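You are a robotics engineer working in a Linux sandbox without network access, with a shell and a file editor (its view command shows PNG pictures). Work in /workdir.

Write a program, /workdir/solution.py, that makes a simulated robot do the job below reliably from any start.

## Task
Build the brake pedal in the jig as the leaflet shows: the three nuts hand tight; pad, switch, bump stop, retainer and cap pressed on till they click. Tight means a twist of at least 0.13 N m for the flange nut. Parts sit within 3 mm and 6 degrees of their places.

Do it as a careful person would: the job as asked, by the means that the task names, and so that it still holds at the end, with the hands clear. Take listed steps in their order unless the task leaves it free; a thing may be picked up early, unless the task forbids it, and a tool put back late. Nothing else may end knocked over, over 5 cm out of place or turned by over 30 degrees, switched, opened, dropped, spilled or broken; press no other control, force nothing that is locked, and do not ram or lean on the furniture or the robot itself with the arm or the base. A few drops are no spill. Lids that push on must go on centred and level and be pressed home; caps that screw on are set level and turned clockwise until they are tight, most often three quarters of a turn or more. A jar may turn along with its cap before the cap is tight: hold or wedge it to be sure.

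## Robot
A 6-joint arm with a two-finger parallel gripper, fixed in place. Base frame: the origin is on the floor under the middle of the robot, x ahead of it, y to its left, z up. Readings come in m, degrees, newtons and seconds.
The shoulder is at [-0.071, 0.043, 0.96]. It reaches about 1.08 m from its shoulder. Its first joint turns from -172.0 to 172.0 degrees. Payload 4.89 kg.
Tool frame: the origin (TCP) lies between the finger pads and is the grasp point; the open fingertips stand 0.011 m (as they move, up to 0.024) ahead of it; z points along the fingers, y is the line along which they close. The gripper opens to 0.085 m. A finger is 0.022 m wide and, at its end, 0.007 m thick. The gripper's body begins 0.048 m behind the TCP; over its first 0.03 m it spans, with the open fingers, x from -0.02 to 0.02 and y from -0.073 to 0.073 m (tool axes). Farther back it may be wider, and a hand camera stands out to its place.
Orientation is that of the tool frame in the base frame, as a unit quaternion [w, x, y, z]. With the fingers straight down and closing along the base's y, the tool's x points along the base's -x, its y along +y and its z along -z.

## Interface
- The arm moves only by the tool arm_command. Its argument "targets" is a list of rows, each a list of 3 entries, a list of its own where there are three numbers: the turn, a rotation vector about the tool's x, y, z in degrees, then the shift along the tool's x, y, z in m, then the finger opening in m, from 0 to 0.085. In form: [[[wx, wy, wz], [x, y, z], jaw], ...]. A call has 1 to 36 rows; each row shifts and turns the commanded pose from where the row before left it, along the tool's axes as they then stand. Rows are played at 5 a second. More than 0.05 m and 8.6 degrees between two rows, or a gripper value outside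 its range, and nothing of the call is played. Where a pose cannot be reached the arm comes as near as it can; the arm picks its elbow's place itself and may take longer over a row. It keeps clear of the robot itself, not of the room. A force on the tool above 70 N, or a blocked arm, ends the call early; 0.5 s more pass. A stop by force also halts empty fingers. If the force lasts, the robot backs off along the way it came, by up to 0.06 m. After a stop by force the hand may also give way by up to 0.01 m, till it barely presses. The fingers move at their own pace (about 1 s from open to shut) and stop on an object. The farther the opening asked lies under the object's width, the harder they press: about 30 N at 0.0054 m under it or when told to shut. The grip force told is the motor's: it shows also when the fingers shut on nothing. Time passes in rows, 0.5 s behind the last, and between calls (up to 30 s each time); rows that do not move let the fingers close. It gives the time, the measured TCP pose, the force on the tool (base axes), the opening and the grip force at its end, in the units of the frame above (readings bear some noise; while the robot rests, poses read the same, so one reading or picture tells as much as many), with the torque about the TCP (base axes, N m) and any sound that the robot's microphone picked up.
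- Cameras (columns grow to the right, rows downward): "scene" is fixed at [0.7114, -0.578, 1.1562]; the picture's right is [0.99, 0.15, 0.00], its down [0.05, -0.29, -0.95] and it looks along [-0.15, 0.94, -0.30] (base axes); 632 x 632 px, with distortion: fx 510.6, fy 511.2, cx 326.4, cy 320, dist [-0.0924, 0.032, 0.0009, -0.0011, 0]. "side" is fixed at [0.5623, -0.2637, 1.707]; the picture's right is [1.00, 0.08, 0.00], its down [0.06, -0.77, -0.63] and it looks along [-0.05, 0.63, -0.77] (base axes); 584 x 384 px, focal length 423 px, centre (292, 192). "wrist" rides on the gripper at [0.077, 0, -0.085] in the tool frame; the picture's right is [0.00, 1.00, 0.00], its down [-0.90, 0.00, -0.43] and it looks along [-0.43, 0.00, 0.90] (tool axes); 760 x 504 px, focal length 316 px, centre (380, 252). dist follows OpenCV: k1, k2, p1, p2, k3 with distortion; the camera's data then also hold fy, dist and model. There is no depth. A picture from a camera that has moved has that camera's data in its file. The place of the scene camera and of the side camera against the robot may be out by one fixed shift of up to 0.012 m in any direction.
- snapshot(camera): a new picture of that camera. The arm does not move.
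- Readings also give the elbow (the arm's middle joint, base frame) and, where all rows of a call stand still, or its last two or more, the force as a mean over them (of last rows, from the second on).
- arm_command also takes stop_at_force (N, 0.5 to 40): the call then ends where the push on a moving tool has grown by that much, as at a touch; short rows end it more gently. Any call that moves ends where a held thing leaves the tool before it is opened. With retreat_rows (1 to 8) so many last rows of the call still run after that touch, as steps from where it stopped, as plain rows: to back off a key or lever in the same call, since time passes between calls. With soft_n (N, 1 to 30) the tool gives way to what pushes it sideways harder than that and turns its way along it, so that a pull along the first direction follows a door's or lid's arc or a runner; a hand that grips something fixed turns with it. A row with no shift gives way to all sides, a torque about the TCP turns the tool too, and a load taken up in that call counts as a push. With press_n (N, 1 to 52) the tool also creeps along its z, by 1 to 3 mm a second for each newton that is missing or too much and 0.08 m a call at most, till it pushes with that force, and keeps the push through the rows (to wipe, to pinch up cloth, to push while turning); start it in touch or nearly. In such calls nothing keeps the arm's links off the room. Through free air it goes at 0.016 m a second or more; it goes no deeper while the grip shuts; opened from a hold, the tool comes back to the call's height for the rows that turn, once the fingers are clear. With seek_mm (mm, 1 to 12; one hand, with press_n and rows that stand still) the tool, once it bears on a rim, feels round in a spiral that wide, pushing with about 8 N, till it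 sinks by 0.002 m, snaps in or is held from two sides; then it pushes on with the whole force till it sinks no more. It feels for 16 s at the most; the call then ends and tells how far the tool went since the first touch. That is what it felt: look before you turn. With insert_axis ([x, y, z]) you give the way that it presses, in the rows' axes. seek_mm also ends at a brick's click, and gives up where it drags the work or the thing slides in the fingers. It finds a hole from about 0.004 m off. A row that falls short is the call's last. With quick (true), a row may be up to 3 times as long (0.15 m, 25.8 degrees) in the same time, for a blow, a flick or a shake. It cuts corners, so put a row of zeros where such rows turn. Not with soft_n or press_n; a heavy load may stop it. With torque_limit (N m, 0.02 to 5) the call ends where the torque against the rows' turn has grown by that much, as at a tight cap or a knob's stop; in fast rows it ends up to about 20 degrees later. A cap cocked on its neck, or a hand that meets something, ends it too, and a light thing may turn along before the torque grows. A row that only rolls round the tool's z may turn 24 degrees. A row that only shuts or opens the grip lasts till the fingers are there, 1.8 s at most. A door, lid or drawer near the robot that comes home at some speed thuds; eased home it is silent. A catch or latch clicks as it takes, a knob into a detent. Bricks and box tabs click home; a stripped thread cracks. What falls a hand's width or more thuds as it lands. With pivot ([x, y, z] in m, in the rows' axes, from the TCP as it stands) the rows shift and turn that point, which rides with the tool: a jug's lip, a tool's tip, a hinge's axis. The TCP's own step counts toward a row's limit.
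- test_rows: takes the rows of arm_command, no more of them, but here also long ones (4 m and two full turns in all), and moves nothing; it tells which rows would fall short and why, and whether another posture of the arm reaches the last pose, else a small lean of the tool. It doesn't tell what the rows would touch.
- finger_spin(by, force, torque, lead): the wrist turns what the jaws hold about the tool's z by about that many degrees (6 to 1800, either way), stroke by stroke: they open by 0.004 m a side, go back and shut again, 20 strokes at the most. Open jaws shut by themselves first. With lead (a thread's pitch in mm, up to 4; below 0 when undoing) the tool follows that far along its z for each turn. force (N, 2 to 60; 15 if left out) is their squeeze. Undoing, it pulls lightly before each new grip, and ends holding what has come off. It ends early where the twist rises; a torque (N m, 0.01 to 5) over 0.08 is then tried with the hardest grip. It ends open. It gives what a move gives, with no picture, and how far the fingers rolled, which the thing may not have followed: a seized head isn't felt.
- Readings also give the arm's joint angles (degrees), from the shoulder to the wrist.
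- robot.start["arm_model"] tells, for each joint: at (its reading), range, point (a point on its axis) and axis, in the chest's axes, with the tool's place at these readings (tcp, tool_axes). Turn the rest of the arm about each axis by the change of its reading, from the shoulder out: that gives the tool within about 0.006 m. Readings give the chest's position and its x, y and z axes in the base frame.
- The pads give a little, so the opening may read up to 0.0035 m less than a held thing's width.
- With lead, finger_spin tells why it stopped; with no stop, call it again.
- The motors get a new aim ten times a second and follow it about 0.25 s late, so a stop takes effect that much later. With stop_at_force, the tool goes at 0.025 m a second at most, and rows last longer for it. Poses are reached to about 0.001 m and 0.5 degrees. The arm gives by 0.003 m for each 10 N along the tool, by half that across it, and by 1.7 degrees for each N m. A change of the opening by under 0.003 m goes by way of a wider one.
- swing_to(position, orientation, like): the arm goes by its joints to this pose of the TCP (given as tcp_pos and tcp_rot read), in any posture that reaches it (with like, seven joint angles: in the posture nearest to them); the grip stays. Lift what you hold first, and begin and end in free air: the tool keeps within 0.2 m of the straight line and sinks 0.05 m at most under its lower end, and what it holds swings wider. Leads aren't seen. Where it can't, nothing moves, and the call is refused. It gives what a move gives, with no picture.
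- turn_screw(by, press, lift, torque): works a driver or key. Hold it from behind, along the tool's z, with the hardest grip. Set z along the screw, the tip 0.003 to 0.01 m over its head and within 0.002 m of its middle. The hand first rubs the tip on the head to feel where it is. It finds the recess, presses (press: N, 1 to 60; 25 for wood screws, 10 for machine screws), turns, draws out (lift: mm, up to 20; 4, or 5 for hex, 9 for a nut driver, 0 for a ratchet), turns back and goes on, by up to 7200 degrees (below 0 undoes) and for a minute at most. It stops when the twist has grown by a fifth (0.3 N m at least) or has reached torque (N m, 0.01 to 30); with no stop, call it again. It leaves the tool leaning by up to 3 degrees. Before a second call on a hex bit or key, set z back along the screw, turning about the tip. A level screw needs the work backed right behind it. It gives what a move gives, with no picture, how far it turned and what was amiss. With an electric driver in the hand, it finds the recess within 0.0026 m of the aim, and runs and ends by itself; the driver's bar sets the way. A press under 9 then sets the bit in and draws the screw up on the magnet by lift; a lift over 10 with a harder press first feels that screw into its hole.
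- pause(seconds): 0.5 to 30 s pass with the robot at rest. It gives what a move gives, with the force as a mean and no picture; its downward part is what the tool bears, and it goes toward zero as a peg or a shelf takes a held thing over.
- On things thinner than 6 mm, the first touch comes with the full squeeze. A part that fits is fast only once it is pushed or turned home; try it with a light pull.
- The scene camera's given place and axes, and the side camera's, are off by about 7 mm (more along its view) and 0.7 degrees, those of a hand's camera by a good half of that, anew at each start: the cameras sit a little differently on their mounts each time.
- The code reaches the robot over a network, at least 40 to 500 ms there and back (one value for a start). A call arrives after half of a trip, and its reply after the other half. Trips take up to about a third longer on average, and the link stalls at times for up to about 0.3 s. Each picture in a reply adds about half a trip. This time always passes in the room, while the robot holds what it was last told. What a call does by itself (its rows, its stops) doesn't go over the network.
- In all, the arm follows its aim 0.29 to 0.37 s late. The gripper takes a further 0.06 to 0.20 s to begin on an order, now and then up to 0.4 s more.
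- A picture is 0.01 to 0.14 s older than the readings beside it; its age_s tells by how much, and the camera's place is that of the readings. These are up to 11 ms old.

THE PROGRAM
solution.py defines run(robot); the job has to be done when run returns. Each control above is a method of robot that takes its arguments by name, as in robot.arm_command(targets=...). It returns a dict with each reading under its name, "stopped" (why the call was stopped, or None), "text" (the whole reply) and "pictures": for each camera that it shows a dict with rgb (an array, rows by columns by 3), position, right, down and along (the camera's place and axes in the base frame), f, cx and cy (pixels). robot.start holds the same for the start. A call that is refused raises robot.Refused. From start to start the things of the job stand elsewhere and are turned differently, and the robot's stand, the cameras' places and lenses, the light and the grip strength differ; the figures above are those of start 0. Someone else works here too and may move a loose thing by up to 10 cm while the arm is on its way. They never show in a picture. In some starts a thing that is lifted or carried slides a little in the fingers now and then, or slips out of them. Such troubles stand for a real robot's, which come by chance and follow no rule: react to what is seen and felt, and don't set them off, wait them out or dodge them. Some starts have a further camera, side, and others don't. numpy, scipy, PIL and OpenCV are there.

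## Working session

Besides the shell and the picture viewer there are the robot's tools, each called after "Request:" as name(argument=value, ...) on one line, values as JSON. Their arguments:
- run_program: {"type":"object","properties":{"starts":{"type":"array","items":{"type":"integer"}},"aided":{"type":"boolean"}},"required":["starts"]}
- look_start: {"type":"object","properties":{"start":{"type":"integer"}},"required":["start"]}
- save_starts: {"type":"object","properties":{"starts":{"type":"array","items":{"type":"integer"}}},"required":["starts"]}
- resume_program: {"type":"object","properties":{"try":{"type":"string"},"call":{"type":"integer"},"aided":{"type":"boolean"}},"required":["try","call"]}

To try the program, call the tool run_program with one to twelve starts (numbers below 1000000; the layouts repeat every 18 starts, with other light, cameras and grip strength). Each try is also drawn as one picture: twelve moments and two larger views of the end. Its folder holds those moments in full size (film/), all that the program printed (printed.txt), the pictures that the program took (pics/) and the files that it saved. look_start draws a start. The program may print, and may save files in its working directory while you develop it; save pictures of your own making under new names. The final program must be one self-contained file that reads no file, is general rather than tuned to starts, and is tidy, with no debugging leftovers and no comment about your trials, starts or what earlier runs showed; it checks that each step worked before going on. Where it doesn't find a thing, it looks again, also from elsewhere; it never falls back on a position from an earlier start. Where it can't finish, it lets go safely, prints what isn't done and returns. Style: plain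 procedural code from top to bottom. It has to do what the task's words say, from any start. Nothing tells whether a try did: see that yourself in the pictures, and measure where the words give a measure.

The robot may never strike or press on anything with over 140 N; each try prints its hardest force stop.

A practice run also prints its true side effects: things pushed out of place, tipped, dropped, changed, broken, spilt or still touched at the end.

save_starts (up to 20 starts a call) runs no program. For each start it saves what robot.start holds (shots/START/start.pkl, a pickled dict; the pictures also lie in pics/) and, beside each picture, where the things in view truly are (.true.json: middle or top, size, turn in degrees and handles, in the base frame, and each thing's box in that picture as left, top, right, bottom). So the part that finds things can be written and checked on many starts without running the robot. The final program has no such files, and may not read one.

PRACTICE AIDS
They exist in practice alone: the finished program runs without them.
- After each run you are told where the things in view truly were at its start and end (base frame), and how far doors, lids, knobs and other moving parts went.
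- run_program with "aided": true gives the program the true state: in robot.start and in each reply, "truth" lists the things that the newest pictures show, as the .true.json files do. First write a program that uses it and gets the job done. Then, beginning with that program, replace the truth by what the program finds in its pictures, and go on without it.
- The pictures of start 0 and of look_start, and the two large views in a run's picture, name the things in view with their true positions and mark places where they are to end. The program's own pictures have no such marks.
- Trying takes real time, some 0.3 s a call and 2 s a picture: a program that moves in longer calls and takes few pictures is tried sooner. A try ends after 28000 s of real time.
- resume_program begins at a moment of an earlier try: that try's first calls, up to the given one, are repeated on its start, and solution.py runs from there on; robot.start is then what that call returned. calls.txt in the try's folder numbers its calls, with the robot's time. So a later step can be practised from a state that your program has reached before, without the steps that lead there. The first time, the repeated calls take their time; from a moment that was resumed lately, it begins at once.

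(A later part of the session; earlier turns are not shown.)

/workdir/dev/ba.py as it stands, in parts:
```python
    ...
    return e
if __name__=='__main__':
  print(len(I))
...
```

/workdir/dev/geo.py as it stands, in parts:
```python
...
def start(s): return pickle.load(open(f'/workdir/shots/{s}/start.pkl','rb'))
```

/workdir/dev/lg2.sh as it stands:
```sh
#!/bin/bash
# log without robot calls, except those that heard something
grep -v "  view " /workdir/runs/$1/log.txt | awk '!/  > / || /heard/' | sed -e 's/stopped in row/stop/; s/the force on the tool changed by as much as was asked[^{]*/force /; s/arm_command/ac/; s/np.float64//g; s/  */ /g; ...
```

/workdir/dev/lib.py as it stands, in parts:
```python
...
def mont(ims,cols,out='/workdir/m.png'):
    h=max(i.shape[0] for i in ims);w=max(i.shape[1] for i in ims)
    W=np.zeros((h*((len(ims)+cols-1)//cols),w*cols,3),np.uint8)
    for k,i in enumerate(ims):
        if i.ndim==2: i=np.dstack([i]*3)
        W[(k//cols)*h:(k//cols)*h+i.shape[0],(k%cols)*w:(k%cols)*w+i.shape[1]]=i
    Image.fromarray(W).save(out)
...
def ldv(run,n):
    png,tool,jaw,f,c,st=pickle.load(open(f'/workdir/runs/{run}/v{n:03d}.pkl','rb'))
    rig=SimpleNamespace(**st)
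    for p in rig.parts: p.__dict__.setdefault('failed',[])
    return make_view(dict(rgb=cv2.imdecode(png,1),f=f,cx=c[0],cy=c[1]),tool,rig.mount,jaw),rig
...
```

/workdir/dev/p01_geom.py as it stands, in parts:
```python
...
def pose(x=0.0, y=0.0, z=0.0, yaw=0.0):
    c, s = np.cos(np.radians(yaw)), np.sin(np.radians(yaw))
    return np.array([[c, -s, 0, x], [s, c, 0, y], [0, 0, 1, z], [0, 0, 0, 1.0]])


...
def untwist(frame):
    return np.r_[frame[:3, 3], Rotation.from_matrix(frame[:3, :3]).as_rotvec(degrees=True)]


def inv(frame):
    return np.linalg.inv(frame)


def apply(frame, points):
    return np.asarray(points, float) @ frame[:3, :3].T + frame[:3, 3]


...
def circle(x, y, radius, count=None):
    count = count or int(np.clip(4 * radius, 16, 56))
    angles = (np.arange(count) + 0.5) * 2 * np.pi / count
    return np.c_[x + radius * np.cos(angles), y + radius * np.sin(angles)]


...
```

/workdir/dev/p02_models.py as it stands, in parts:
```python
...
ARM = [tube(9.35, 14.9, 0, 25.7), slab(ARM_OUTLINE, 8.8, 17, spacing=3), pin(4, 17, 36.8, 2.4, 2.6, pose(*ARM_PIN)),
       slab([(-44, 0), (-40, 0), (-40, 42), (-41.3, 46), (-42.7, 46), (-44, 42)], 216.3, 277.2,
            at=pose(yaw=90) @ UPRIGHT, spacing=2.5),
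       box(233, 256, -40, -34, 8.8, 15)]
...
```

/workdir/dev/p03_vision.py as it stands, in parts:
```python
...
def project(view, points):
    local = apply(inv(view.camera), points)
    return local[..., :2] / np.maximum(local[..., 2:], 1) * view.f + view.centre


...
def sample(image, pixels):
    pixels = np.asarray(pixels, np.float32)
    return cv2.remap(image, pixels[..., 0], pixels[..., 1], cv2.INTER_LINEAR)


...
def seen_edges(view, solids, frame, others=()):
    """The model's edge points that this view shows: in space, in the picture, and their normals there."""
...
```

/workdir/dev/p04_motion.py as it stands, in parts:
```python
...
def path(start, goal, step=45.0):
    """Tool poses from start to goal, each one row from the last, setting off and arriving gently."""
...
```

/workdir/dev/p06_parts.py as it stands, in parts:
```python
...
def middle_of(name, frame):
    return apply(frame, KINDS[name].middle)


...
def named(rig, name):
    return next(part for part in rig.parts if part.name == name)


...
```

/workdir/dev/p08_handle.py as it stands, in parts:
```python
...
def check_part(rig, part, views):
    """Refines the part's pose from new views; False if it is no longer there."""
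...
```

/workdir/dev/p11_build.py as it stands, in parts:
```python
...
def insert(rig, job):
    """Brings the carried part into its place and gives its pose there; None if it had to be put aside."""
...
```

View /workdir/m.png

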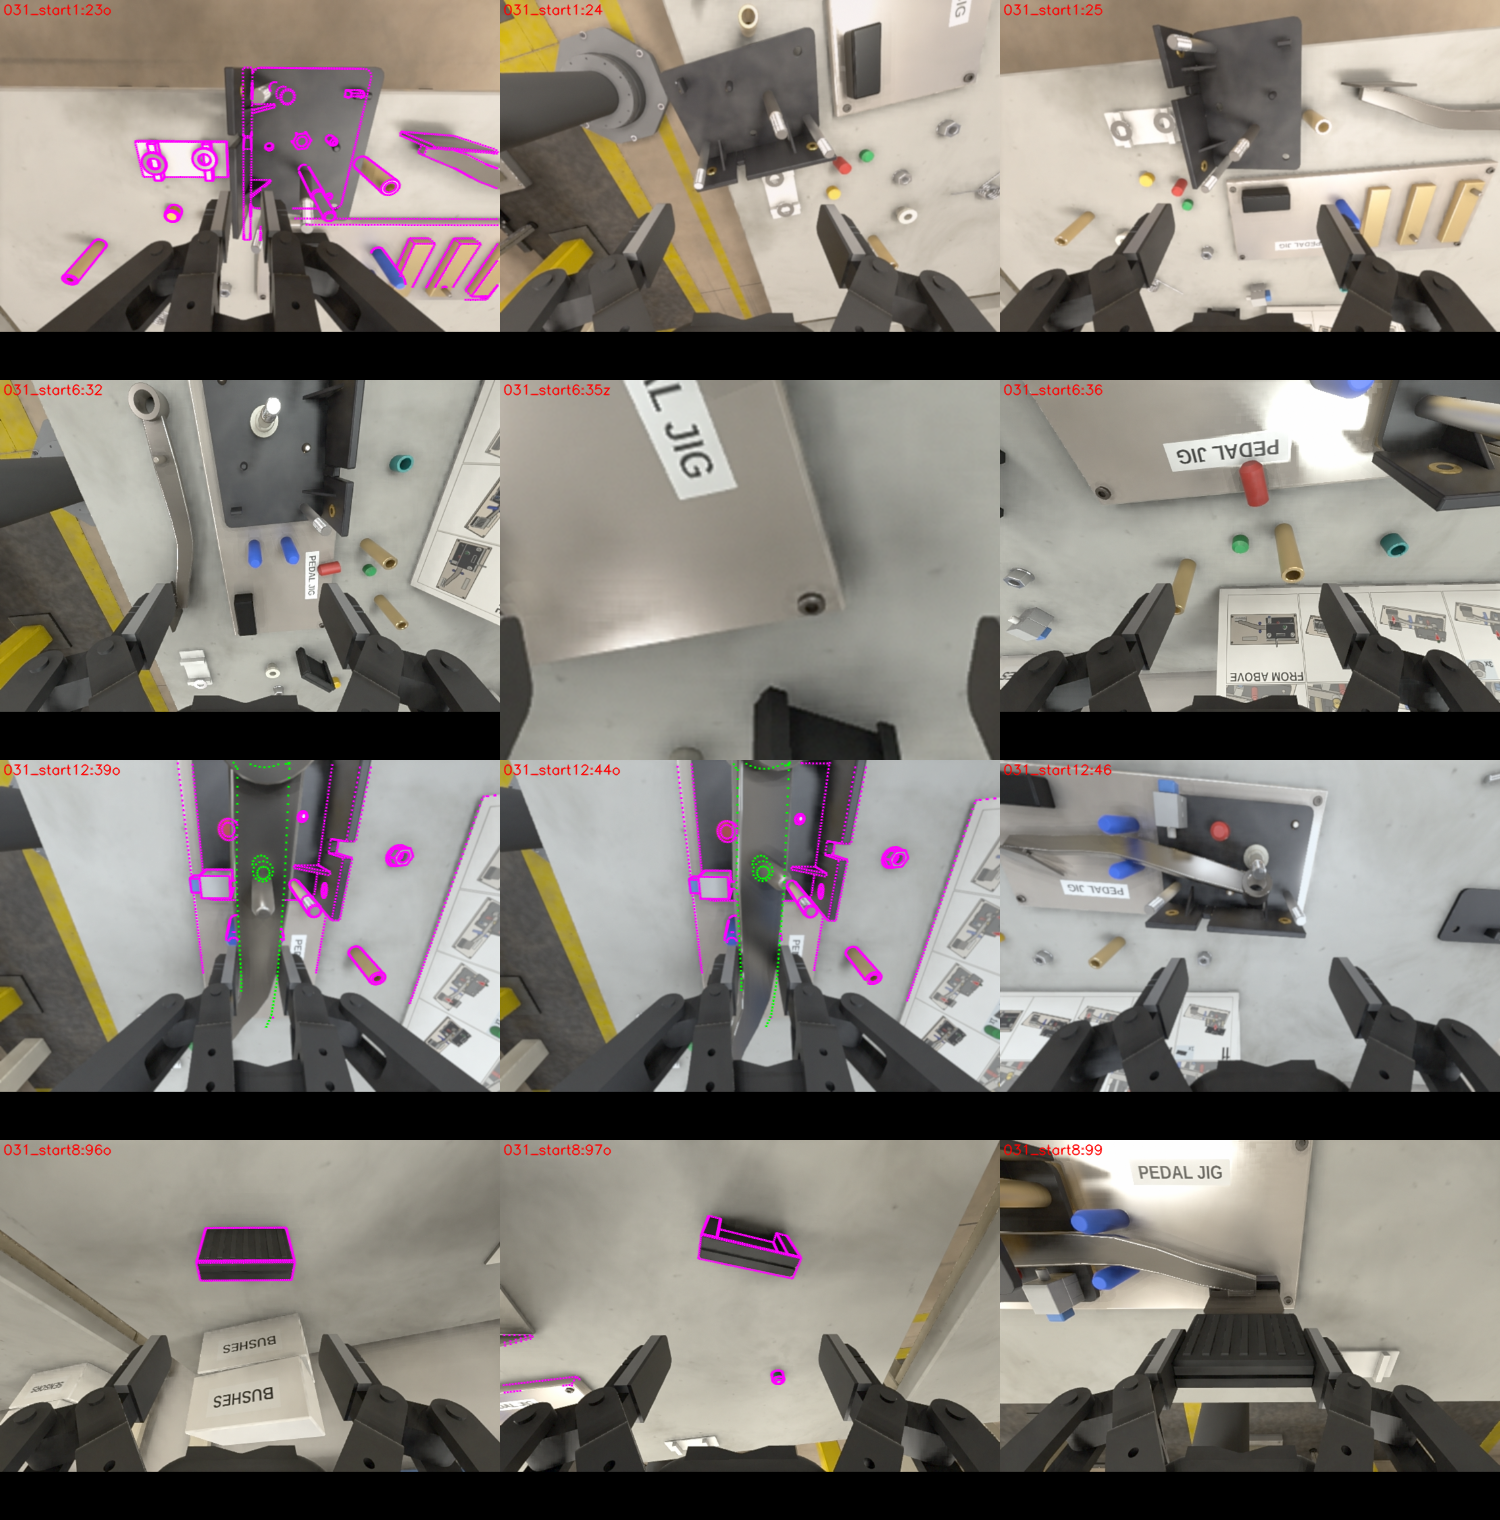

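```bash
cd /workdir/dev; cat > /tmp/a.py <<'E'
import sys;sys.path.insert(0,'/workdir/dev')
from lib import *
v,rig=ldv('031_start1',23)
print('jig',untwist(rig.jig))
T=pose(494,346,798,-134)
print('truth mid rel',untwist(inv(rig.jig)@T))
h=named(rig,'housing');print('model mid',apply(inv(rig.jig)@h.frame,[25,7.6,45.5]))
print([(p.name,np.round(untwist(inv(rig.jig)@p.frame)[:3])) for p in rig.parts if p.frame is not None and p.name in('rack','washer','spacer')])
E
python /tmp/a.py; grep -v "  view " ../runs/031_start12/log.txt | sed -n '/STEP 5/,/slip253/p' | cut -c1-170 | head -48; for s in 0 7 8 14 17; do grep -A9 "STEP 5" ../runs/031_start$s/log.txt | grep -v view| tail -3| cut -c1-150; done; ls ../runs/031_start1/film | head -20
```

```text
jig [423.85 657.84 740.08  -0.    -0.   -45.12]
truth mid rel [ 270.46 -170.34   57.92   -0.      0.    -88.88]
model mid [ 259.6 -170.    45.5]
[('rack', array([ 390., -154.,    0.])), ('spacer', array([ 184., -151.,   -0.])), ('spacer', array([524., -23.,  -0.])), ('washer', array([ 419., -154.,   12.])), ('washer', array([ 363., -160.,   12.]))]
[193 422s] === STEP 5 arm
[193 422s] part at [ -38.03 -113.35  -22.     -0.      0.     -0.69] 0.0
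[193 422s] grip True {'width': 24, 'cost': 0.0, 'under': 4.5, 'shut': 0.0, 'opening': 31, 'margin': 5} -179.5 0.0
[194 424s]   > arm_command 18 {} p [465.6 385.3 827. ] F [0.8, 0.0, -0.3] T [0.0, -0.02, -0.01] w 30.1 g 0.1  
[196 425s]   > arm_command 1 {} p [464.3 383.1 826.8] F [0.4, 0.5, 0.1] T [0.0, 0.0, 0.02] w 30.7 g 0.0  
[197 426s]   > arm_command 20 {'stop_at_force': 6.0} p [463.8 384.2 770.3] F [0.5, -0.1, 0.0] T [-0.01, 0.03, 0.01] w 30.2 g 0.0  
[198 427s]   > arm_command 1 {} p [464.5 383.3 767.6] F [0.2, -0.2, 1.0] T [0.0, 0.01, -0.01] w 30.8 g 0.1  
[199 427s]   > arm_command 1 {} p [464.5 383.5 767.6] F [0.5, 1.3, -0.1] T [0.06, -0.02, -0.03] w 24.2 g 20.6  {'mean force': [0.35, 0.61, 0.27]}
[199 427s] held 24.2 20.6
[200 428s]   > arm_command 2 {} p [464.1 382.5 787.6] F [-0.2, 0.4, -4.6] T [0.05, -0.05, -0.01] w 24.2 g 20.8  
[201 429s]   > arm_command 7 {} p [463.9 383.7 894.6] F [0.4, -0.1, -4.0] T [0.03, 0.03, -0.03] w 24.2 g 20.6  
[201 429s] placing 3.59 [ 0.2   0.01 11.98  0.    0.    0.01]
[202 431s]   > arm_command 9 {} p [574.7 438.8 903.5] F [-0.1, 0.5, -4.4] T [0.03, 0.03, 0.01] w 24.2 g 20.5  
[203 431s]   > arm_command 4 {'stop_at_force': 5.0} p [574.  436.8 888.1] F [0.9, 0.7, -4.1] T [0.05, -0.02, 0.01] w 24.2 g 21.3  
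[204 432s]   held moved [-2.87 -0.18  0.14 -0.25  7.71 -0.36] (0.20086255317690688, np.float64(-15.266981268467035))
[204 432s] FEED FAILED
[205 433s]   > arm_command 1 {} p [573.7 437.7 895.9] F [-0.1, -0.2, -4.7] T [0.03, -0.03, -0.04] w 24.2 g 20.8  
[206 434s]   > arm_command 1 {} p [573.9 436.7 896.3] F [0.3, 0.6, -4.8] T [0.07, -0.02, -0.02] w 24.2 g 20.9  
[206 434s] aside [ -51. -152.  -22.   -0.    0.   -0.]
[207 436s]   > arm_command 15 {} p [429.7 366.8 792.2] F [0.0, 0.1, -3.7] T [-0.04, -0.08, -0.01] w 24.2 g 20.8  
[208 437s]   > arm_command 1 {} p [430.6 366.6 793. ] F [0.4, -0.4, -4.3] T [-0.07, -0.1, -0.03] w 24.2 g 21.3  
[209 437s]   > arm_command 1 {} p [429.6 368.  792.1] F [0.8, 0.6, -3.9] T [-0.06, -0.06, 0.03] w 24.2 g 20.8  
[210 438s]   > arm_command 7 {'stop_at_force': 6.0} p [430.6 366.  771.8] F [1.0, -0.1, -3.3] T [-0.06, -0.11, 0.02] w 24.2 g 20.6  
[211 439s]   > arm_command 11 {'stop_at_force': 3.0} p [430.5 367.3 768.7] F [-0.8, 0.4, -2.9] T [-0.04, -0.03, 0.01] w 24.2 g 20.4 stopped in row 6: the force on the too
[212 440s]   > arm_command 1 {} p [430.7 367.6 769. ] F [1.9, 1.8, 0.3] T [0.03, -0.02, -0.03] w 30.1 g 0.9  {'mean force': [0.68, 0.74, -0.06]}
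[213 440s]   > arm_command 2 {} p [430.4 366.9 789.4] F [-0.1, 0.8, 0.7] T [0.03, 0.0, -0.02] w 30.1 g 0.1  
[214 441s]   > arm_command 7 {} p [431.2 367.4 890.5] F [-0.4, -0.8, 0.7] T [-0.01, -0.01, 0.0] w 30.1 g 0.1  
[215 442s]   > arm_command 4 {} p [451.  311.4 914. ] F [0.3, 0.4, 0.1] T [0.04, -0.01, 0.02] w 85.2 g 0.0  
[217 444s]   > arm_command 18 {} p [458.9 363.4 916.5] F [0.0, 1.2, -0.1] T [-0.02, -0.01, -0.02] w 85.2 g 0.0  
[219 446s]   > arm_command 18 {} p [400.4 363.1 915.6] F [-0.7, -0.2, 0.3] T [0.01, -0.04, 0.04] w 85.2 g 0.0  
[220 448s] part at [ -51.17 -146.69  -22.     -0.      0.     -0.33] 0.0
[220 448s] grip True {'width': 24, 'cost': 0.0, 'under': 4.5, 'shut': 0.0, 'opening': 36, 'margin': np.float64(7.181194115771952)} -179.5 0.0
[221 451s]   > arm_command 30 {} p [433.7 371.6 827.1] F [0.2, -0.8, 0.4] T [0.05, 0.02, 0.02] w 36.3 g 0.0  
[222 451s]   > arm_command 1 {} p [433.4 371.3 826.2] F [0.7, -0.3, 0.7] T [0.0, 0.04, 0.02] w 36.3 g 0.0  
[224 453s]   > arm_command 1 {} p [432.6 367.7 826.7] F [0.4, -0.1, -0.5] T [0.01, 0.0, -0.01] w 36.3 g 0.0  
[225 454s]   > arm_command 20 {'stop_at_force': 6.0} p [432.6 368.  768.5] F [-0.1, -0.1, 0.2] T [-0.01, 0.0, 0.01] w 36.3 g 0.1  
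[226 455s]   > arm_command 1 {} p [432.8 368.  768.6] F [1.1, 0.2, -0.4] T [0.05, -0.04, 0.13] w 24.8 g 20.5  {'mean force': [0.56, 0.22, 0.06]}
[226 455s] held 24.8 20.5
[227 456s]   > arm_command 2 {} p [432.1 368.  787.6] F [-0.5, 0.5, -4.6] T [0.04, -0.03, 0.02] w 24.8 g 20.8  
[228 457s]   > arm_command 7 {} p [432.6 369.  897.4] F [-1.0, -0.5, -4.2] T [0.01, -0.01, 0.03] w 24.8 g 20.8  
[228 457s] placing 3.59 [ 0.2   0.01 11.98  0.    0.    0.01]
[229 458s]   > arm_command 10 {} p [574.1 438.1 904.1] F [0.7, -0.1, -4.6] T [0.03, 0.02, 0.0] w 24.8 g 20.4  
[230 459s]   > arm_command 4 {'stop_at_force': 5.0} p [574.1 438.6 890.8] F [0.5, 0.2, -4.3] T [0.05, -0.02, 0.0] w 24.8 g 20.8  
[231 460s]   held moved [-0.05  0.44  9.68 -0.23  2.68  1.01] (0.4256471342465384, np.float64(5.673108928105066))
[231 460s]   goal moved [-0.42 -0.21 -0.02 -0.   -0.    0.1 ]
[232 461s]   > arm_command 1 {} p [572.1 438.4 892.8] F [0.0, -0.6, -4.6] T [0.04, 0.01, 0.01] w 24.8 g 20.9  
[233 462s]   > arm_command 1 {} p [572.8 438.7 894.4] F [-0.3, 0.4, -5.9] T [0.08, -0.02, 0.0] w 24.8 g 20.7  
[234 463s]   > arm_command 8 {'stop_at_force': 5.0} p [574.  438.2 886.5] F [0.5, 0.3, -5.8] T [0.11, 0.0, -0.04] w 24.8 g 20.9  
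[181 428s]   > arm_command 1 {} p [426.4 437.7 767.4] F [0.0, 0.0, 0.9] T [0.01, 0.02, 0.0] w 24.6 g 29.8  {'mean force': [0.09, -0.19, 0.14]}
[181 428s] held 24.6 29.8
[182 429s]   > arm_command 2 {} p [426.  437.7 787.1] F [0.0, 0.1, -5.1] T [0.09, 0.02, 0.0] w 24.6 g 29.4  
[172 420s]   > arm_command 1 {} p [395.7 529.7 767.7] F [0.5, 0.5, -0.2] T [-0.02, 0.01, -0.01] w 31.4 g 0.1  
[173 421s]   > arm_command 1 {} p [395.7 529.7 767.7] F [0.4, -0.1, -0.2] T [-0.03, -0.02, -0.04] w 24.6 g 41.1  {'mean force': [0.19, 0.03, 0.17]}
[173 421s] held 24.6 41.1
[219 476s]   > arm_command 1 {} p [249.3 432.9 826.6] F [-0.2, 0.0, 0.4] T [0.01, 0.03, 0.03] w 36.2 g 0.0  
[221 477s]   > arm_command 1 {} p [249.2 433.9 827.7] F [-0.2, -0.8, 0.7] T [0.02, 0.01, 0.03] w 36.9 g 0.1  
[222 479s]   > arm_command 20 {'stop_at_force': 6.0} p [247.2 433.  768.8] F [-0.1, -0.7, -0.6] T [0.03, 0.07, 0.0] w 36.3 g 0.1  
[218 457s]   > arm_command 20 {'stop_at_force': 6.0} p [309.2 511.6 770.5] F [-0.4, 0.2, 0.1] T [0.02, -0.01, -0.01] w 36.6 g 0.0  
[218 457s] not held False 36.6 0.0
[219 458s]   > arm_command 1 {} p [309.2 511.6 770.6] F [0.3, 0.4, 0.5] T [0.01, 0.03, 0.0] w 36.6 g 0.2  {'mean force': [-0.15, 0.01, 0.07]}
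[191 412s]   > arm_command 1 {} p [298.3 369.7 767.3] F [-1.6, -1.1, -0.3] T [0.03, 0.05, -0.02] w 24.3 g 32.9  {'mean force': [-0.37, 0.03, 0.16]}
[191 412s] held 24.3 32.9
[192 413s]   > arm_command 2 {} p [298.1 369.8 786.7] F [-0.3, 0.2, -5.4] T [0.07, -0.02, 0.01] w 24.3 g 32.3  
00_0s.png
01_20s.png
02_34s.png
03_54s.png
04_70s.png
05_93s.png
06_137s.png
07_167s.png
08_196s.png
09_236s.png
10_270s.png
11_316s.png
```

```bash
cd /workdir/dev; grep missing ../runs/031_*/log.txt; python - <<'E'
from lib import *
a=np.array(Image.open('/workdir/runs/031_start1/film/11_316s.png').convert('RGB'));print(a.shape)
ims=[a]
for n in (26,31):
    v,rig=ldv('031_start1',n);ims.append(v.rgb)
v,rig=ldv('031_start1',21);print([(p.name,np.round(untwist(inv(rig.jig)@p.frame)[:2])) for p in rig.parts if p.frame is not None])
v,rig=ldv('031_start1',17);ims.append(v.rgb)
mont(ims,2)
E
```

```text
../runs/031_start0/log.txt:[46 293s] missing []
../runs/031_start1/log.txt:[46 274s] missing []
../runs/031_start12/log.txt:[46 287s] missing []
../runs/031_start14/log.txt:[46 286s] missing []
../runs/031_start17/log.txt:[46 267s] missing []
../runs/031_start6/log.txt:[46 317s] missing []
../runs/031_start7/log.txt:[46 297s] missing []
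../runs/031_start8/log.txt:[46 281s] missing []
(400, 640, 3)
[('housing', array([-237.,  219.])), ('cover', array([-341.,   40.])), ('arm', array([-124., -124.])), ('rack', array([ 390., -155.])), ('rod', array([-322.,  -54.])), ('pad', array([345., 237.])), ('switch', array([271., 171.])), ('spring', array([466., 141.])), ('spacer', array([ 184., -151.])), ('spacer', array([524., -23.])), ('bump stop', array([365., -69.])), ('retainer', array([411., -82.])), ('sleeve', array([111., 171.])), ('cap', array([363., -34.])), ('lower bush', array([540., 256.])), ('upper bush', array([475.,  21.])), ('nut', array([411.,  16.])), ('nut', array([ 260., -180.])), ('nut', array([351.,  68.]))]
```

View /workdir/m.png

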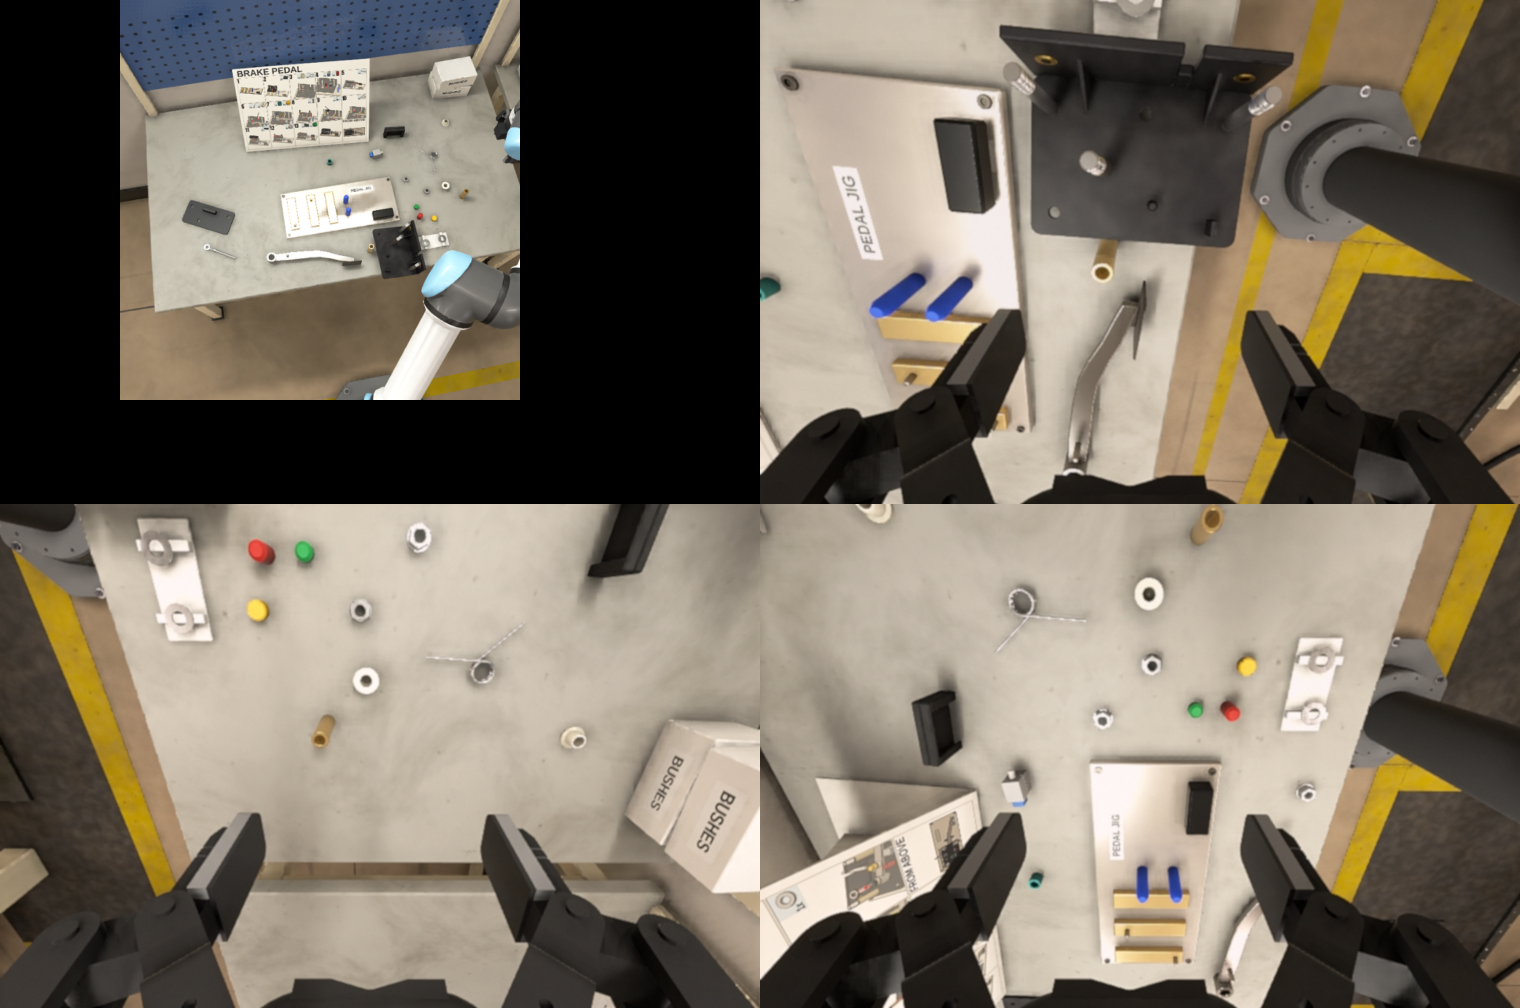

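```bash
cd /workdir/dev; cat > com.py <<'E'
from lib import *
import re
res={}
for d in sorted(glob.glob('/workdir/runs/027_*')+glob.glob('/workdir/runs/031_*')):
    try: L=open(d+'/log.txt').read().split('\n')
    except: continue
    name=None;on=False;buf=[]
    for l in L:
        m=re.search(r'=== STEP \d+ (.*)',l)
        if m: name=m.group(1)
        if 'placing' in l: on=True;buf=[]
        m=re.search(r'view (\d+)',l)
        if m and on: vn=int(m.group(1))
        m=re.search(r'> arm_command.*F (\[.*?\]) T (\[.*?\])',l)
        if m and on and 'stopped' not in l: buf.append(eval(m.group(1))+eval(m.group(2)))
        if on and ('stopped' in l or 'gate' in l or 'FAILED' in l or 'SLIP' in l):
            on=False
            if name in('arm','housing','cover','rod','pad') and len(buf)>2:
                png,tool,jaw,f,c,st=pickle.load(open(f'{d}/v{vn:03d}.pkl','rb'))
                if st['held'] is None: continue
                P=tool@st['held'];B=np.array(buf);F=B[:,:3].mean(0);T=B[:,3:].mean(0)
                res.setdefault(name,[]).append((d[-11:],F[2],P[:3,:3].T@T*1000,apply(inv(P),tool[:3,3]),len(B)))
for n,r in res.items():
    W=-np.mean([x[1] for x in r]);print(n,'W',round(W,2))
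    C=[np.array([x[2][1]/W,-x[2][0]/W])+x[3][:2] for x in r]
    print('  com',np.mean(C,0),np.std(C,0),len(C))
E
python com.py; for s in 0 6 7 8 12 14 17; do echo "== $s"; awk '/=== STEP/{n=$6" "$7} /held moved/{print n,$0}' ../runs/031_start$s/log.txt | sed 's/\[[0-9]* [0-9]*s\]//; s/held moved//; s/np.float64//; s/\([0-9]\.[0-9][0-9]\)[0-9]*/\1/g; s/  */ /g' | awk '{s=$0; gsub(/[][(),]/," ",s); n=split(s,a," "); sc=a[n-1]; sl=a[n]; big=0; for(i=n-7;i<=n-2;i++) if (a[i]>2||a[i]<-2) big=1; if (sc<0.5||big||sl>1.5||sl<-1.5) print}'; done; grep -c "MISSED" ../runs/031_*/log.txt;  grep -c "gate.*True" ../runs/031_*/log.txt
```

```text
housing W 4.16
  com [23.73 21.82] [7.52 9.89] 20
arm W 5.07
  com [118.59  -9.31] [1.43 1.19] 12
rod W 0.51
  com [ 7.97 30.27] [19.18 21.13] 55
cover W 1.21
  com [24.31 25.08] [2.92 7.75] 7
pad W 0.52
  com [  3.28 -11.99] [ 5.45 10.89] 6
== 0
rod [ 0.63 0.42 1.07 -0.01 -2.77 1.14] (0.56, (1.24))
spring [ 1.55 0.26 0.03 0.09 -2.59 -1.07] (0.69, (0.78))
== 6
== 7
rod [ 0.07 0.05 0.41 -0.67 -2.23 -2.51] (0.60, (0.21))
== 8
arm [-0.33 0.27 -0.15 0.23 0.16 3.39] (0.21, (-0.55))
rod [ 0.63 -0.11 0.79 -0.68 -2.38 -1.39] (0.62, (1.06))
pad [ 0.37 -0.24 -0.62 -0.57 -4.29 -0.4 ] (0.35, (-0.56))
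== 12
arm [-2.87 -0.18 0.14 -0.25 7.71 -0.36] (0.20, (-15.26))
arm [-0.05 0.44 9.68 -0.23 2.68 1.01] (0.42, (5.67))
== 14
housing [-1.44 -0.27 0.41 -0.58 2.52 1.76] (0.68, (-0.16))
== 17
rod [ 0.55 0.25 0.58 -0.5 -2.32 -2.29] (0.60, (0.78))
../runs/031_start0/log.txt:0
../runs/031_start1/log.txt:1
../runs/031_start12/log.txt:0
../runs/031_start14/log.txt:3
../runs/031_start17/log.txt:0
../runs/031_start6/log.txt:0
../runs/031_start7/log.txt:1
../runs/031_start8/log.txt:1
../runs/031_start0/log.txt:4
../runs/031_start1/log.txt:0
../runs/031_start12/log.txt:2
../runs/031_start14/log.txt:3
../runs/031_start17/log.txt:5
../runs/031_start6/log.txt:0
../runs/031_start7/log.txt:3
../runs/031_start8/log.txt:4
```

```bash
cd /workdir/dev
for s in 7 8 14; do echo "== $s"; ./lg2.sh 031_start$s | grep -B4 -A6 "MISSED\|FEED FAILED" | cut -c1-150; done; awk '/=== STEP/{n=$6} /held moved/{if(n=="arm")print FILENAME,$0}' ../runs/027_*/log.txt ../runs/031_*/log.txt | sed 's/np.float64//; s/\([0-9]\.[0-9][0-9]\)[0-9]*/\1/g; s/  */ /g; s/...runs.//; s/.log.txt//'
```

```text
== 7
[638 1500s] CHECKPOINT done18 call 638 clock 1547.4
[638 1500s] === STEP 19 cap
[638 1500s] part at [362.02 156.23 -22. 0. 0. 45.09] 0.0
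[638 1500s] grip True {'width': 16, 'cost': 0.0, 'under': 4.5, 'shut': 0.0, 'opening': 28, 'margin': (7.936171205441342)} -150.0 0.0
[641 1503s] MISSED
[653 1519s] examined cap [(0, (0.8)), (90, (0.31)), (90, (0.28)), (180, (0.38))]
[653 1519s] part at [351.13 69.42 -22. 0. 0. 45.09] 0.0
[653 1519s] grip True {'width': 16, 'cost': 0.0, 'under': 4.5, 'shut': 0.0, 'opening': 28, 'margin': (7.936171205441342)} 130.0 0.0
[660 1525s] held 15.6 40.5
[662 1527s] placing 3.9 [ 0.13 0.52 82.02 -0. -0. 127.59]
[665 1530s] held moved [ 0.39 0.08 0.03 -0.01 -0.96 -0.03] (0.6486347596670529, (0.6809619805137217))
== 8
[215 473s] grip True {'width': 24, 'cost': 0.0, 'under': 4.5, 'shut': 0.0, 'opening': 36, 'margin': (7.049124352258459)} -179.5 0.0
[224 480s] held 24.6 20.6
[226 482s] placing 3.52 [-0.06 1.01 12.02 -0. 0. 0.14]
[229 486s] held moved [-0.33 0.27 -0.15 0.23 0.16 3.39] (0.21369500421023357, (-0.5506871716808206))
[229 486s] FEED FAILED
[231 488s] aside [ -31. -152. -22. 0. 0. 0.]
[243 502s] part at [ -31.21 -153.63 -22. -0. 0. 0.55] 0.0
[243 502s] grip True {'width': 24, 'cost': 0.0, 'under': 4.5, 'shut': 0.0, 'opening': 36, 'margin': (7.049124352258459)} -179.5 0.0
[249 508s] held 24.5 21.0
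[251 510s] placing 3.52 [-0.06 1.01 12.02 -0. 0. 0.14]
[254 514s] held moved [-0.19 0.32 -0.04 0.67 -0.4 -0.19] (0.6882299783714275, (0.6904597365352032))
--
[280 538s] CHECKPOINT done5 call 280 clock 660.6
[280 538s] === STEP 6 upper bush
[280 538s] part at [433.77 -33.35 -22. 0. 0. 44.95] 0.0
[280 538s] grip True {'width': 26, 'cost': 0.0, 'under': 4.5, 'shut': 0.0, 'opening': 38, 'margin': 8} -170.0 0.0
[283 541s] MISSED
[295 558s] examined upper bush [(0, (0.85)), (67, (0.22)), (67, (0.22)), (180, (0.17))]
[295 558s] part at [ 390.56 -101.8 -22. 0. 0. 44.95] 0.0
[295 558s] grip True {'width': 26, 'cost': 0.0, 'under': 4.5, 'shut': 0.0, 'opening': 38, 'margin': 8} 110.0 0.0
[302 565s] held 25.5 20.7
[304 567s] placing 5.99 [ -0.06 1.01 26.02 0. 0. 165.14]
[307 571s] held moved [-0.06 0.01 -0.2 -0.08 -0.26 0. ] (0.7401072255756775, (0.37710117069541127))
== 14
[169 401s] CHECKPOINT done3 call 169 clock 328.5
[169 401s] === STEP 4 switch
[169 401s] part at [421.57 157.83 -22. 0. 0. 60.85] 0.0
[169 401s] grip True {'width': 20, 'cost': 0.0, 'under': 4.5, 'shut': 0.0, 'opening': 32, 'margin': 8} -90.0 0.0
[174 404s] MISSED
[186 426s] examined switch [(0, (0.62)), (90, (0.17)), (90, (0.17)), (90, (0.16)), (90, (0.16)), (90, (0.18)), (90, (0.21)), (62, (0.19)), (62, (0.19)
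[186 426s] part at [349.05 150.55 -22. 0. 0. 48.52] 0.0
[186 426s] grip True {'width': 20, 'cost': 0.0, 'under': 4.5, 'shut': 0.0, 'opening': 32, 'margin': 8} -90.0 0.0
[196 432s] held 20.3 23.0
[198 434s] placing 5.99 [ 83.23 -36.94 6. 0. -0. -0.1 ]
[201 440s] held moved [ 0. 0.02 0.13 -0.11 0.58 -0.75] (0.6601835751714513, (-0.09761974749287106))
--
[213 453s] === STEP 5 arm
[213 453s] part at [ -89.24 -143.66 -22.01 -0. -0. 4.66] 0.0
[213 453s] grip True {'width': 24, 'cost': 0.0, 'under': 4.5, 'shut': 0.0, 'opening': 36, 'margin': (7.042409251724621)} -179.5 0.0
[218 457s] not held False 36.6 0.0
[220 458s] MISSED
[226 465s] part at [ -89.53 -143.84 -22. -0. -0. 4.68] 0.0
[226 465s] grip True {'width': 24, 'cost': 0.0, 'under': 4.5, 'shut': 0.0, 'opening': 36, 'margin': (6.957590748275379)} 0.5 0.0
[232 470s] held 24.4 22.6
[234 472s] placing 3.48 [ 0.19 0.2 12. 0. -0. -0.1 ]
[237 475s] held moved [ 0. 0.16 -0.07 0.21 -0.28 0.4 ] (0.7465264221585792, (-0.8991209658272936))
[237 475s] goal moved [-0.04 -0.25 -0.06 0. 0. 0.1 ]
--
[652 1510s] === STEP 19 cap
[652 1510s] part at [509.91 70.18 -22. 0. 0. 44.81] 0.0
[652 1511s] grip True {'width': 16, 'cost': 0.0, 'under': 4.5, 'shut': 0.0, 'opening': 28, 'margin': (7.932651100528619)} -170.0 0.0
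[656 1515s] not held False 28.1 0.1
[658 1515s] MISSED
[670 1531s] examined cap [(0, (0.8)), (90, (0.32)), (90, (0.27)), (180, (0.41))]
[670 1531s] part at [509.89 70.13 -22. 0. 0. 44.81] 0.0
[670 1531s] grip True {'width': 16, 'cost': 0.0, 'under': 4.5, 'shut': 0.0, 'opening': 28, 'margin': (7.932651100528619)} -90.0 0.0
[678 1536s] held 16.0 22.6
[680 1538s] placing 3.97 [ 0.19 0.2 82. 0. -0. -0.1 ]
[683 1543s] held moved [-0.05 0.01 0.01 0.04 -0.09 -0. ] (0.7028349773764352, (0.07458403896665544))
027_start0 [163 565s] held moved [ 0.38 0.28 -0.27 0.93 0.28 -0.32] (0.68, 140)
027_start11 [376 777s] held moved [-0.2 0.08 -0.02 0.1 0.14 -0.34] (0.70, 123)
027_start2 [230 618s] held moved [ 0.25 0.11 -0.33 0.96 0.1 -0.16] (0.69, 128)
027_start6 [214 613s] held moved [ 0.08 0.16 -0.22 0.43 0.38 -0.19] (0.67, 134)
027_start7 [172 570s] held moved [ 0.1 -0.02 0.1 -0.14 -0.71 0.35] (0.67, 110)
027_start9 [194 577s] held moved [ 0.28 0.11 -0.11 0.15 0.18 -0.06] (0.69, 129)
031_start0 [186 433s] held moved [-0.02 0.55 -0.25 0.73 0.09 -0.35] (0.67, (-0.72))
031_start12 [204 432s] held moved [-2.87 -0.18 0.14 -0.25 7.71 -0.36] (0.20, (-15.26))
031_start12 [231 460s] held moved [-0.05 0.44 9.68 -0.23 2.68 1.01] (0.42, (5.67))
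031_start14 [237 475s] held moved [ 0. 0.16 -0.07 0.21 -0.28 0.4 ] (0.74, (-0.89))
031_start17 [196 417s] held moved [ 0.02 0.53 -0.29 1.06 -0.06 -0.39] (0.72, (-0.22))
031_start7 [178 428s] held moved [-0.33 0.1 0.12 0.06 -0.31 0.43] (0.67, (-0.91))
031_start8 [229 486s] held moved [-0.33 0.27 -0.15 0.23 0.16 3.39] (0.21, (-0.55))
031_start8 [254 514s] held moved [-0.19 0.32 -0.04 0.67 -0.4 -0.19] (0.68, (0.69))
```

```bash
cd /workdir/dev; grep -B1 "held moved" ../runs/031_start8/log.txt | grep -A1 "\[229\|\[254" | cut -c1-80; python - <<'E'
from lib import *
import re
def vn(run,call):
    return int(re.search(r'\[%d \d+s\]   view (\d+)'%call,open(f'/workdir/runs/{run}/log.txt').read()).group(1))
ims=[]
for run,call in (('031_start8',229),('031_start8',254),('031_start12',204),('031_start12',231)):
    v,rig=ldv(run,vn(run,call));s=1.6;x0,y0=260,0
    im=cv2.warpAffine(np.clip(v.image*0.6+v.rgb*0.4,0,255).astype(np.uint8),np.array([[s,0,-x0*s],[0,s,-y0*s]]),(380,800),flags=cv2.INTER_CUBIC)
    for q in (seen_edges(v,ARM,v.tool@rig.held)[1]-[x0,y0])*s: cv2.circle(im,tuple(np.round(q*8).astype(int)),6,(0,255,0),-1,cv2.LINE_AA,3)
    ims.append(im)
mont(ims,4)
E
```

```text
[229 486s]   view 46
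[229 486s]   held moved [-0.33  0.27 -0.15  0.23  0.16  3.39] (0.213695004210233
--
[254 514s]   view 51
[254 514s]   held moved [-0.19  0.32 -0.04  0.67 -0.4  -0.19] (0.688229978371427
--
```

View /workdir/m.png

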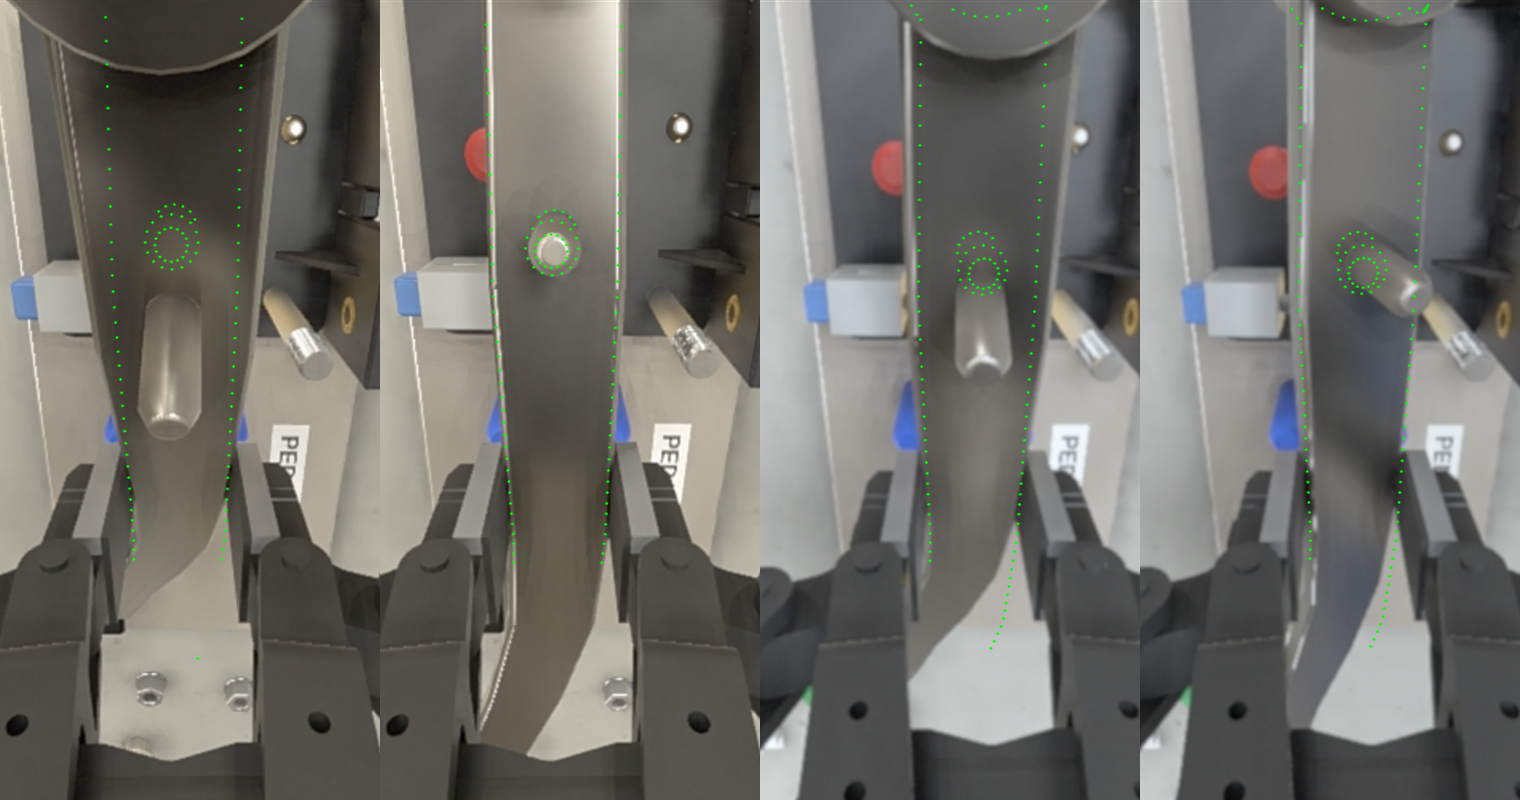

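```bash
cd /workdir/dev; cat > pad1.py <<'E'
from lib import *
import re
S=[]
for d in sorted(glob.glob('/workdir/runs/027_*')+glob.glob('/workdir/runs/031_*')):
    try: t=open(d+'/log.txt').read()
    except: continue
    for m in re.finditer(r'\] pad ([\d.]+) ([\d.]+)',t):
        ns=[int(x) for x in re.findall(r'view (\d+)',t[:m.start()])][-2:]
        S.append((d.split('/')[-1],ns,float(m.group(1)),float(m.group(2))))
if __name__=='__main__':
    ims=[]
    for run,ns,a,b in S:
        for n in ns:
            v,rig=ldv(run,n);p=named(rig,'pad');c=project(v,middle_of('pad',p.frame));s=1.6
            im=cv2.warpAffine(np.clip(v.image*1.3,0,255).astype(np.uint8),np.array([[s,0,125-c[0]*s],[0,s,110-c[1]*s]]),(250,220),flags=cv2.INTER_CUBIC)
            cv2.putText(im,f'{run} {n} {a:.0f} {b:.0f}',(3,14),0,0.45,(255,0,0),1,cv2.LINE_AA);ims.append(im)
    mont(ims,6)
E
python pad1.py
```

```text
(no output)
```

View /workdir/m.png

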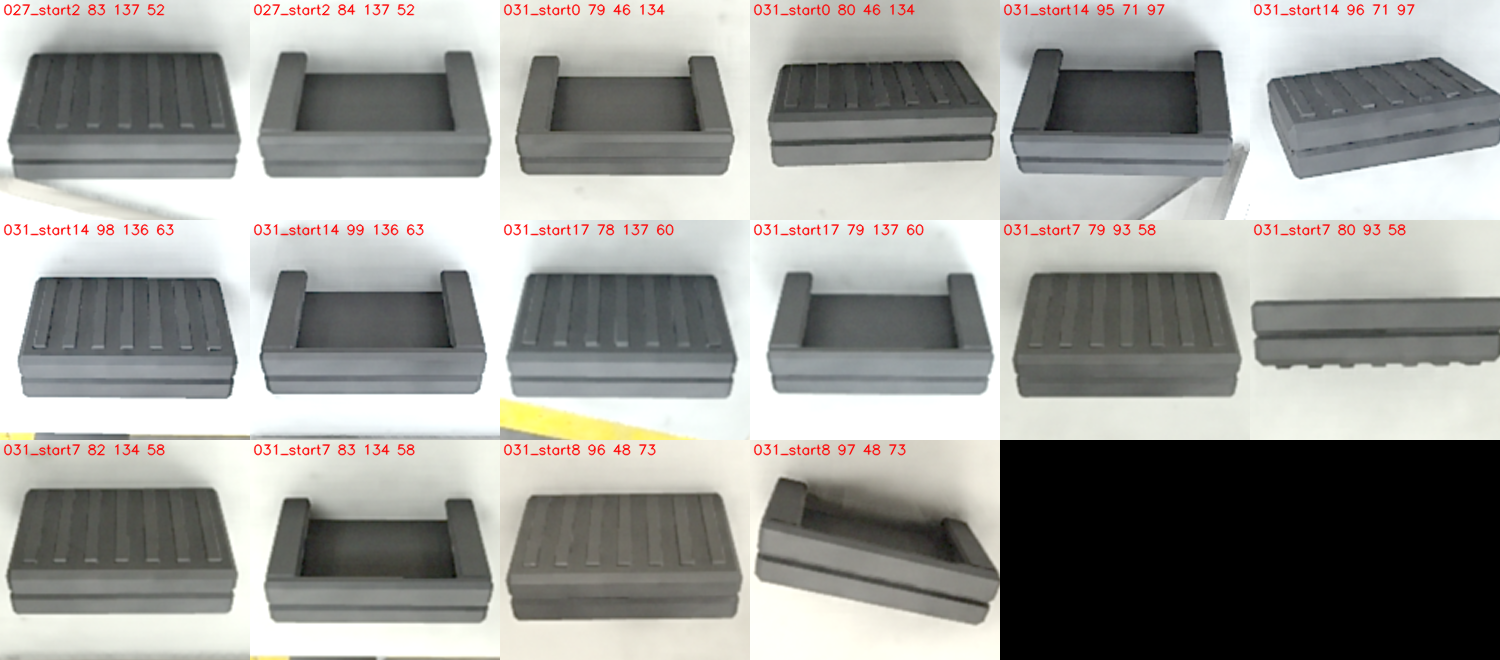

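```bash
cd /workdir/dev; cat > pad2.py <<'E'
from pad1 import *
for run,ns,a,b in S:
    V=[ldv(run,n) for n in ns];rig=V[-1][1];views=[v for v,_ in V];p=named(rig,'pad');check_part(rig,p,views)
    out=[]
    for view in views:
        eye=apply(inv(p.frame),view.camera[:3,3]);side=np.sign(eye[1])
        x,z=np.meshgrid(np.arange(-18,18,0.5),np.arange(14,34,2))
        prof=sample(view.image,project(view,apply(p.frame,np.dstack([x,0*x+(8.4 if side>0 else -7.6),z])))).mean((0,2))
        prof=np.diff(prof);amps=[abs(prof@np.exp(2j*np.pi*x[0,1:]/per))/len(prof)*per*2/np.pi for per in (7,8,9,10,11)]
        out.append((int(side),round(abs(eye[1])/eye[2],2),np.round(amps,1)))
    print(run,out)
E
python pad2.py
```

```text
027_start2 [(-1, np.float64(0.61), array([0.5, 1.7, 4.5, 4.9, 3.2])), (1, np.float64(0.61), array([0.2, 0.2, 0.3, 0.1, 0.3]))]
031_start0 [(-1, np.float64(0.6), array([0.3, 0.2, 0.4, 0.3, 0.4])), (1, np.float64(0.35), array([1. , 1.3, 3.7, 4.2, 3. ]))]
031_start14 [(-1, np.float64(0.67), array([0.2, 0.2, 0.1, 0.3, 0.6])), (1, np.float64(0.33), array([0.2, 0.6, 2.1, 3.6, 3.7]))]
031_start14 [(-1, np.float64(0.61), array([1.3, 1.8, 5.9, 6.4, 4. ])), (1, np.float64(0.6), array([0.3, 0.3, 0.6, 0.3, 0.7]))]
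031_start17 [(-1, np.float64(0.58), array([0.8, 1.4, 4.4, 4.8, 3.2])), (1, np.float64(0.58), array([0.3, 0.2, 0.6, 0.6, 0.7]))]
031_start7 [(-1, np.float64(0.62), array([0.8, 1.4, 4.4, 4.9, 3.4])), (1, np.float64(0.01), array([0.2, 0.3, 0.5, 0.5, 0.5]))]
031_start7 [(-1, np.float64(0.6), array([0.6, 1. , 4.1, 4.8, 3.2])), (1, np.float64(0.61), array([0.1, 0.2, 0.3, 0.4, 0.9]))]
031_start8 [(-1, np.float64(0.56), array([0.7, 0.8, 3.8, 4.6, 3.2])), (1, np.float64(0.29), array([0.4, 0.6, 0.3, 0.2, 0.4]))]
```

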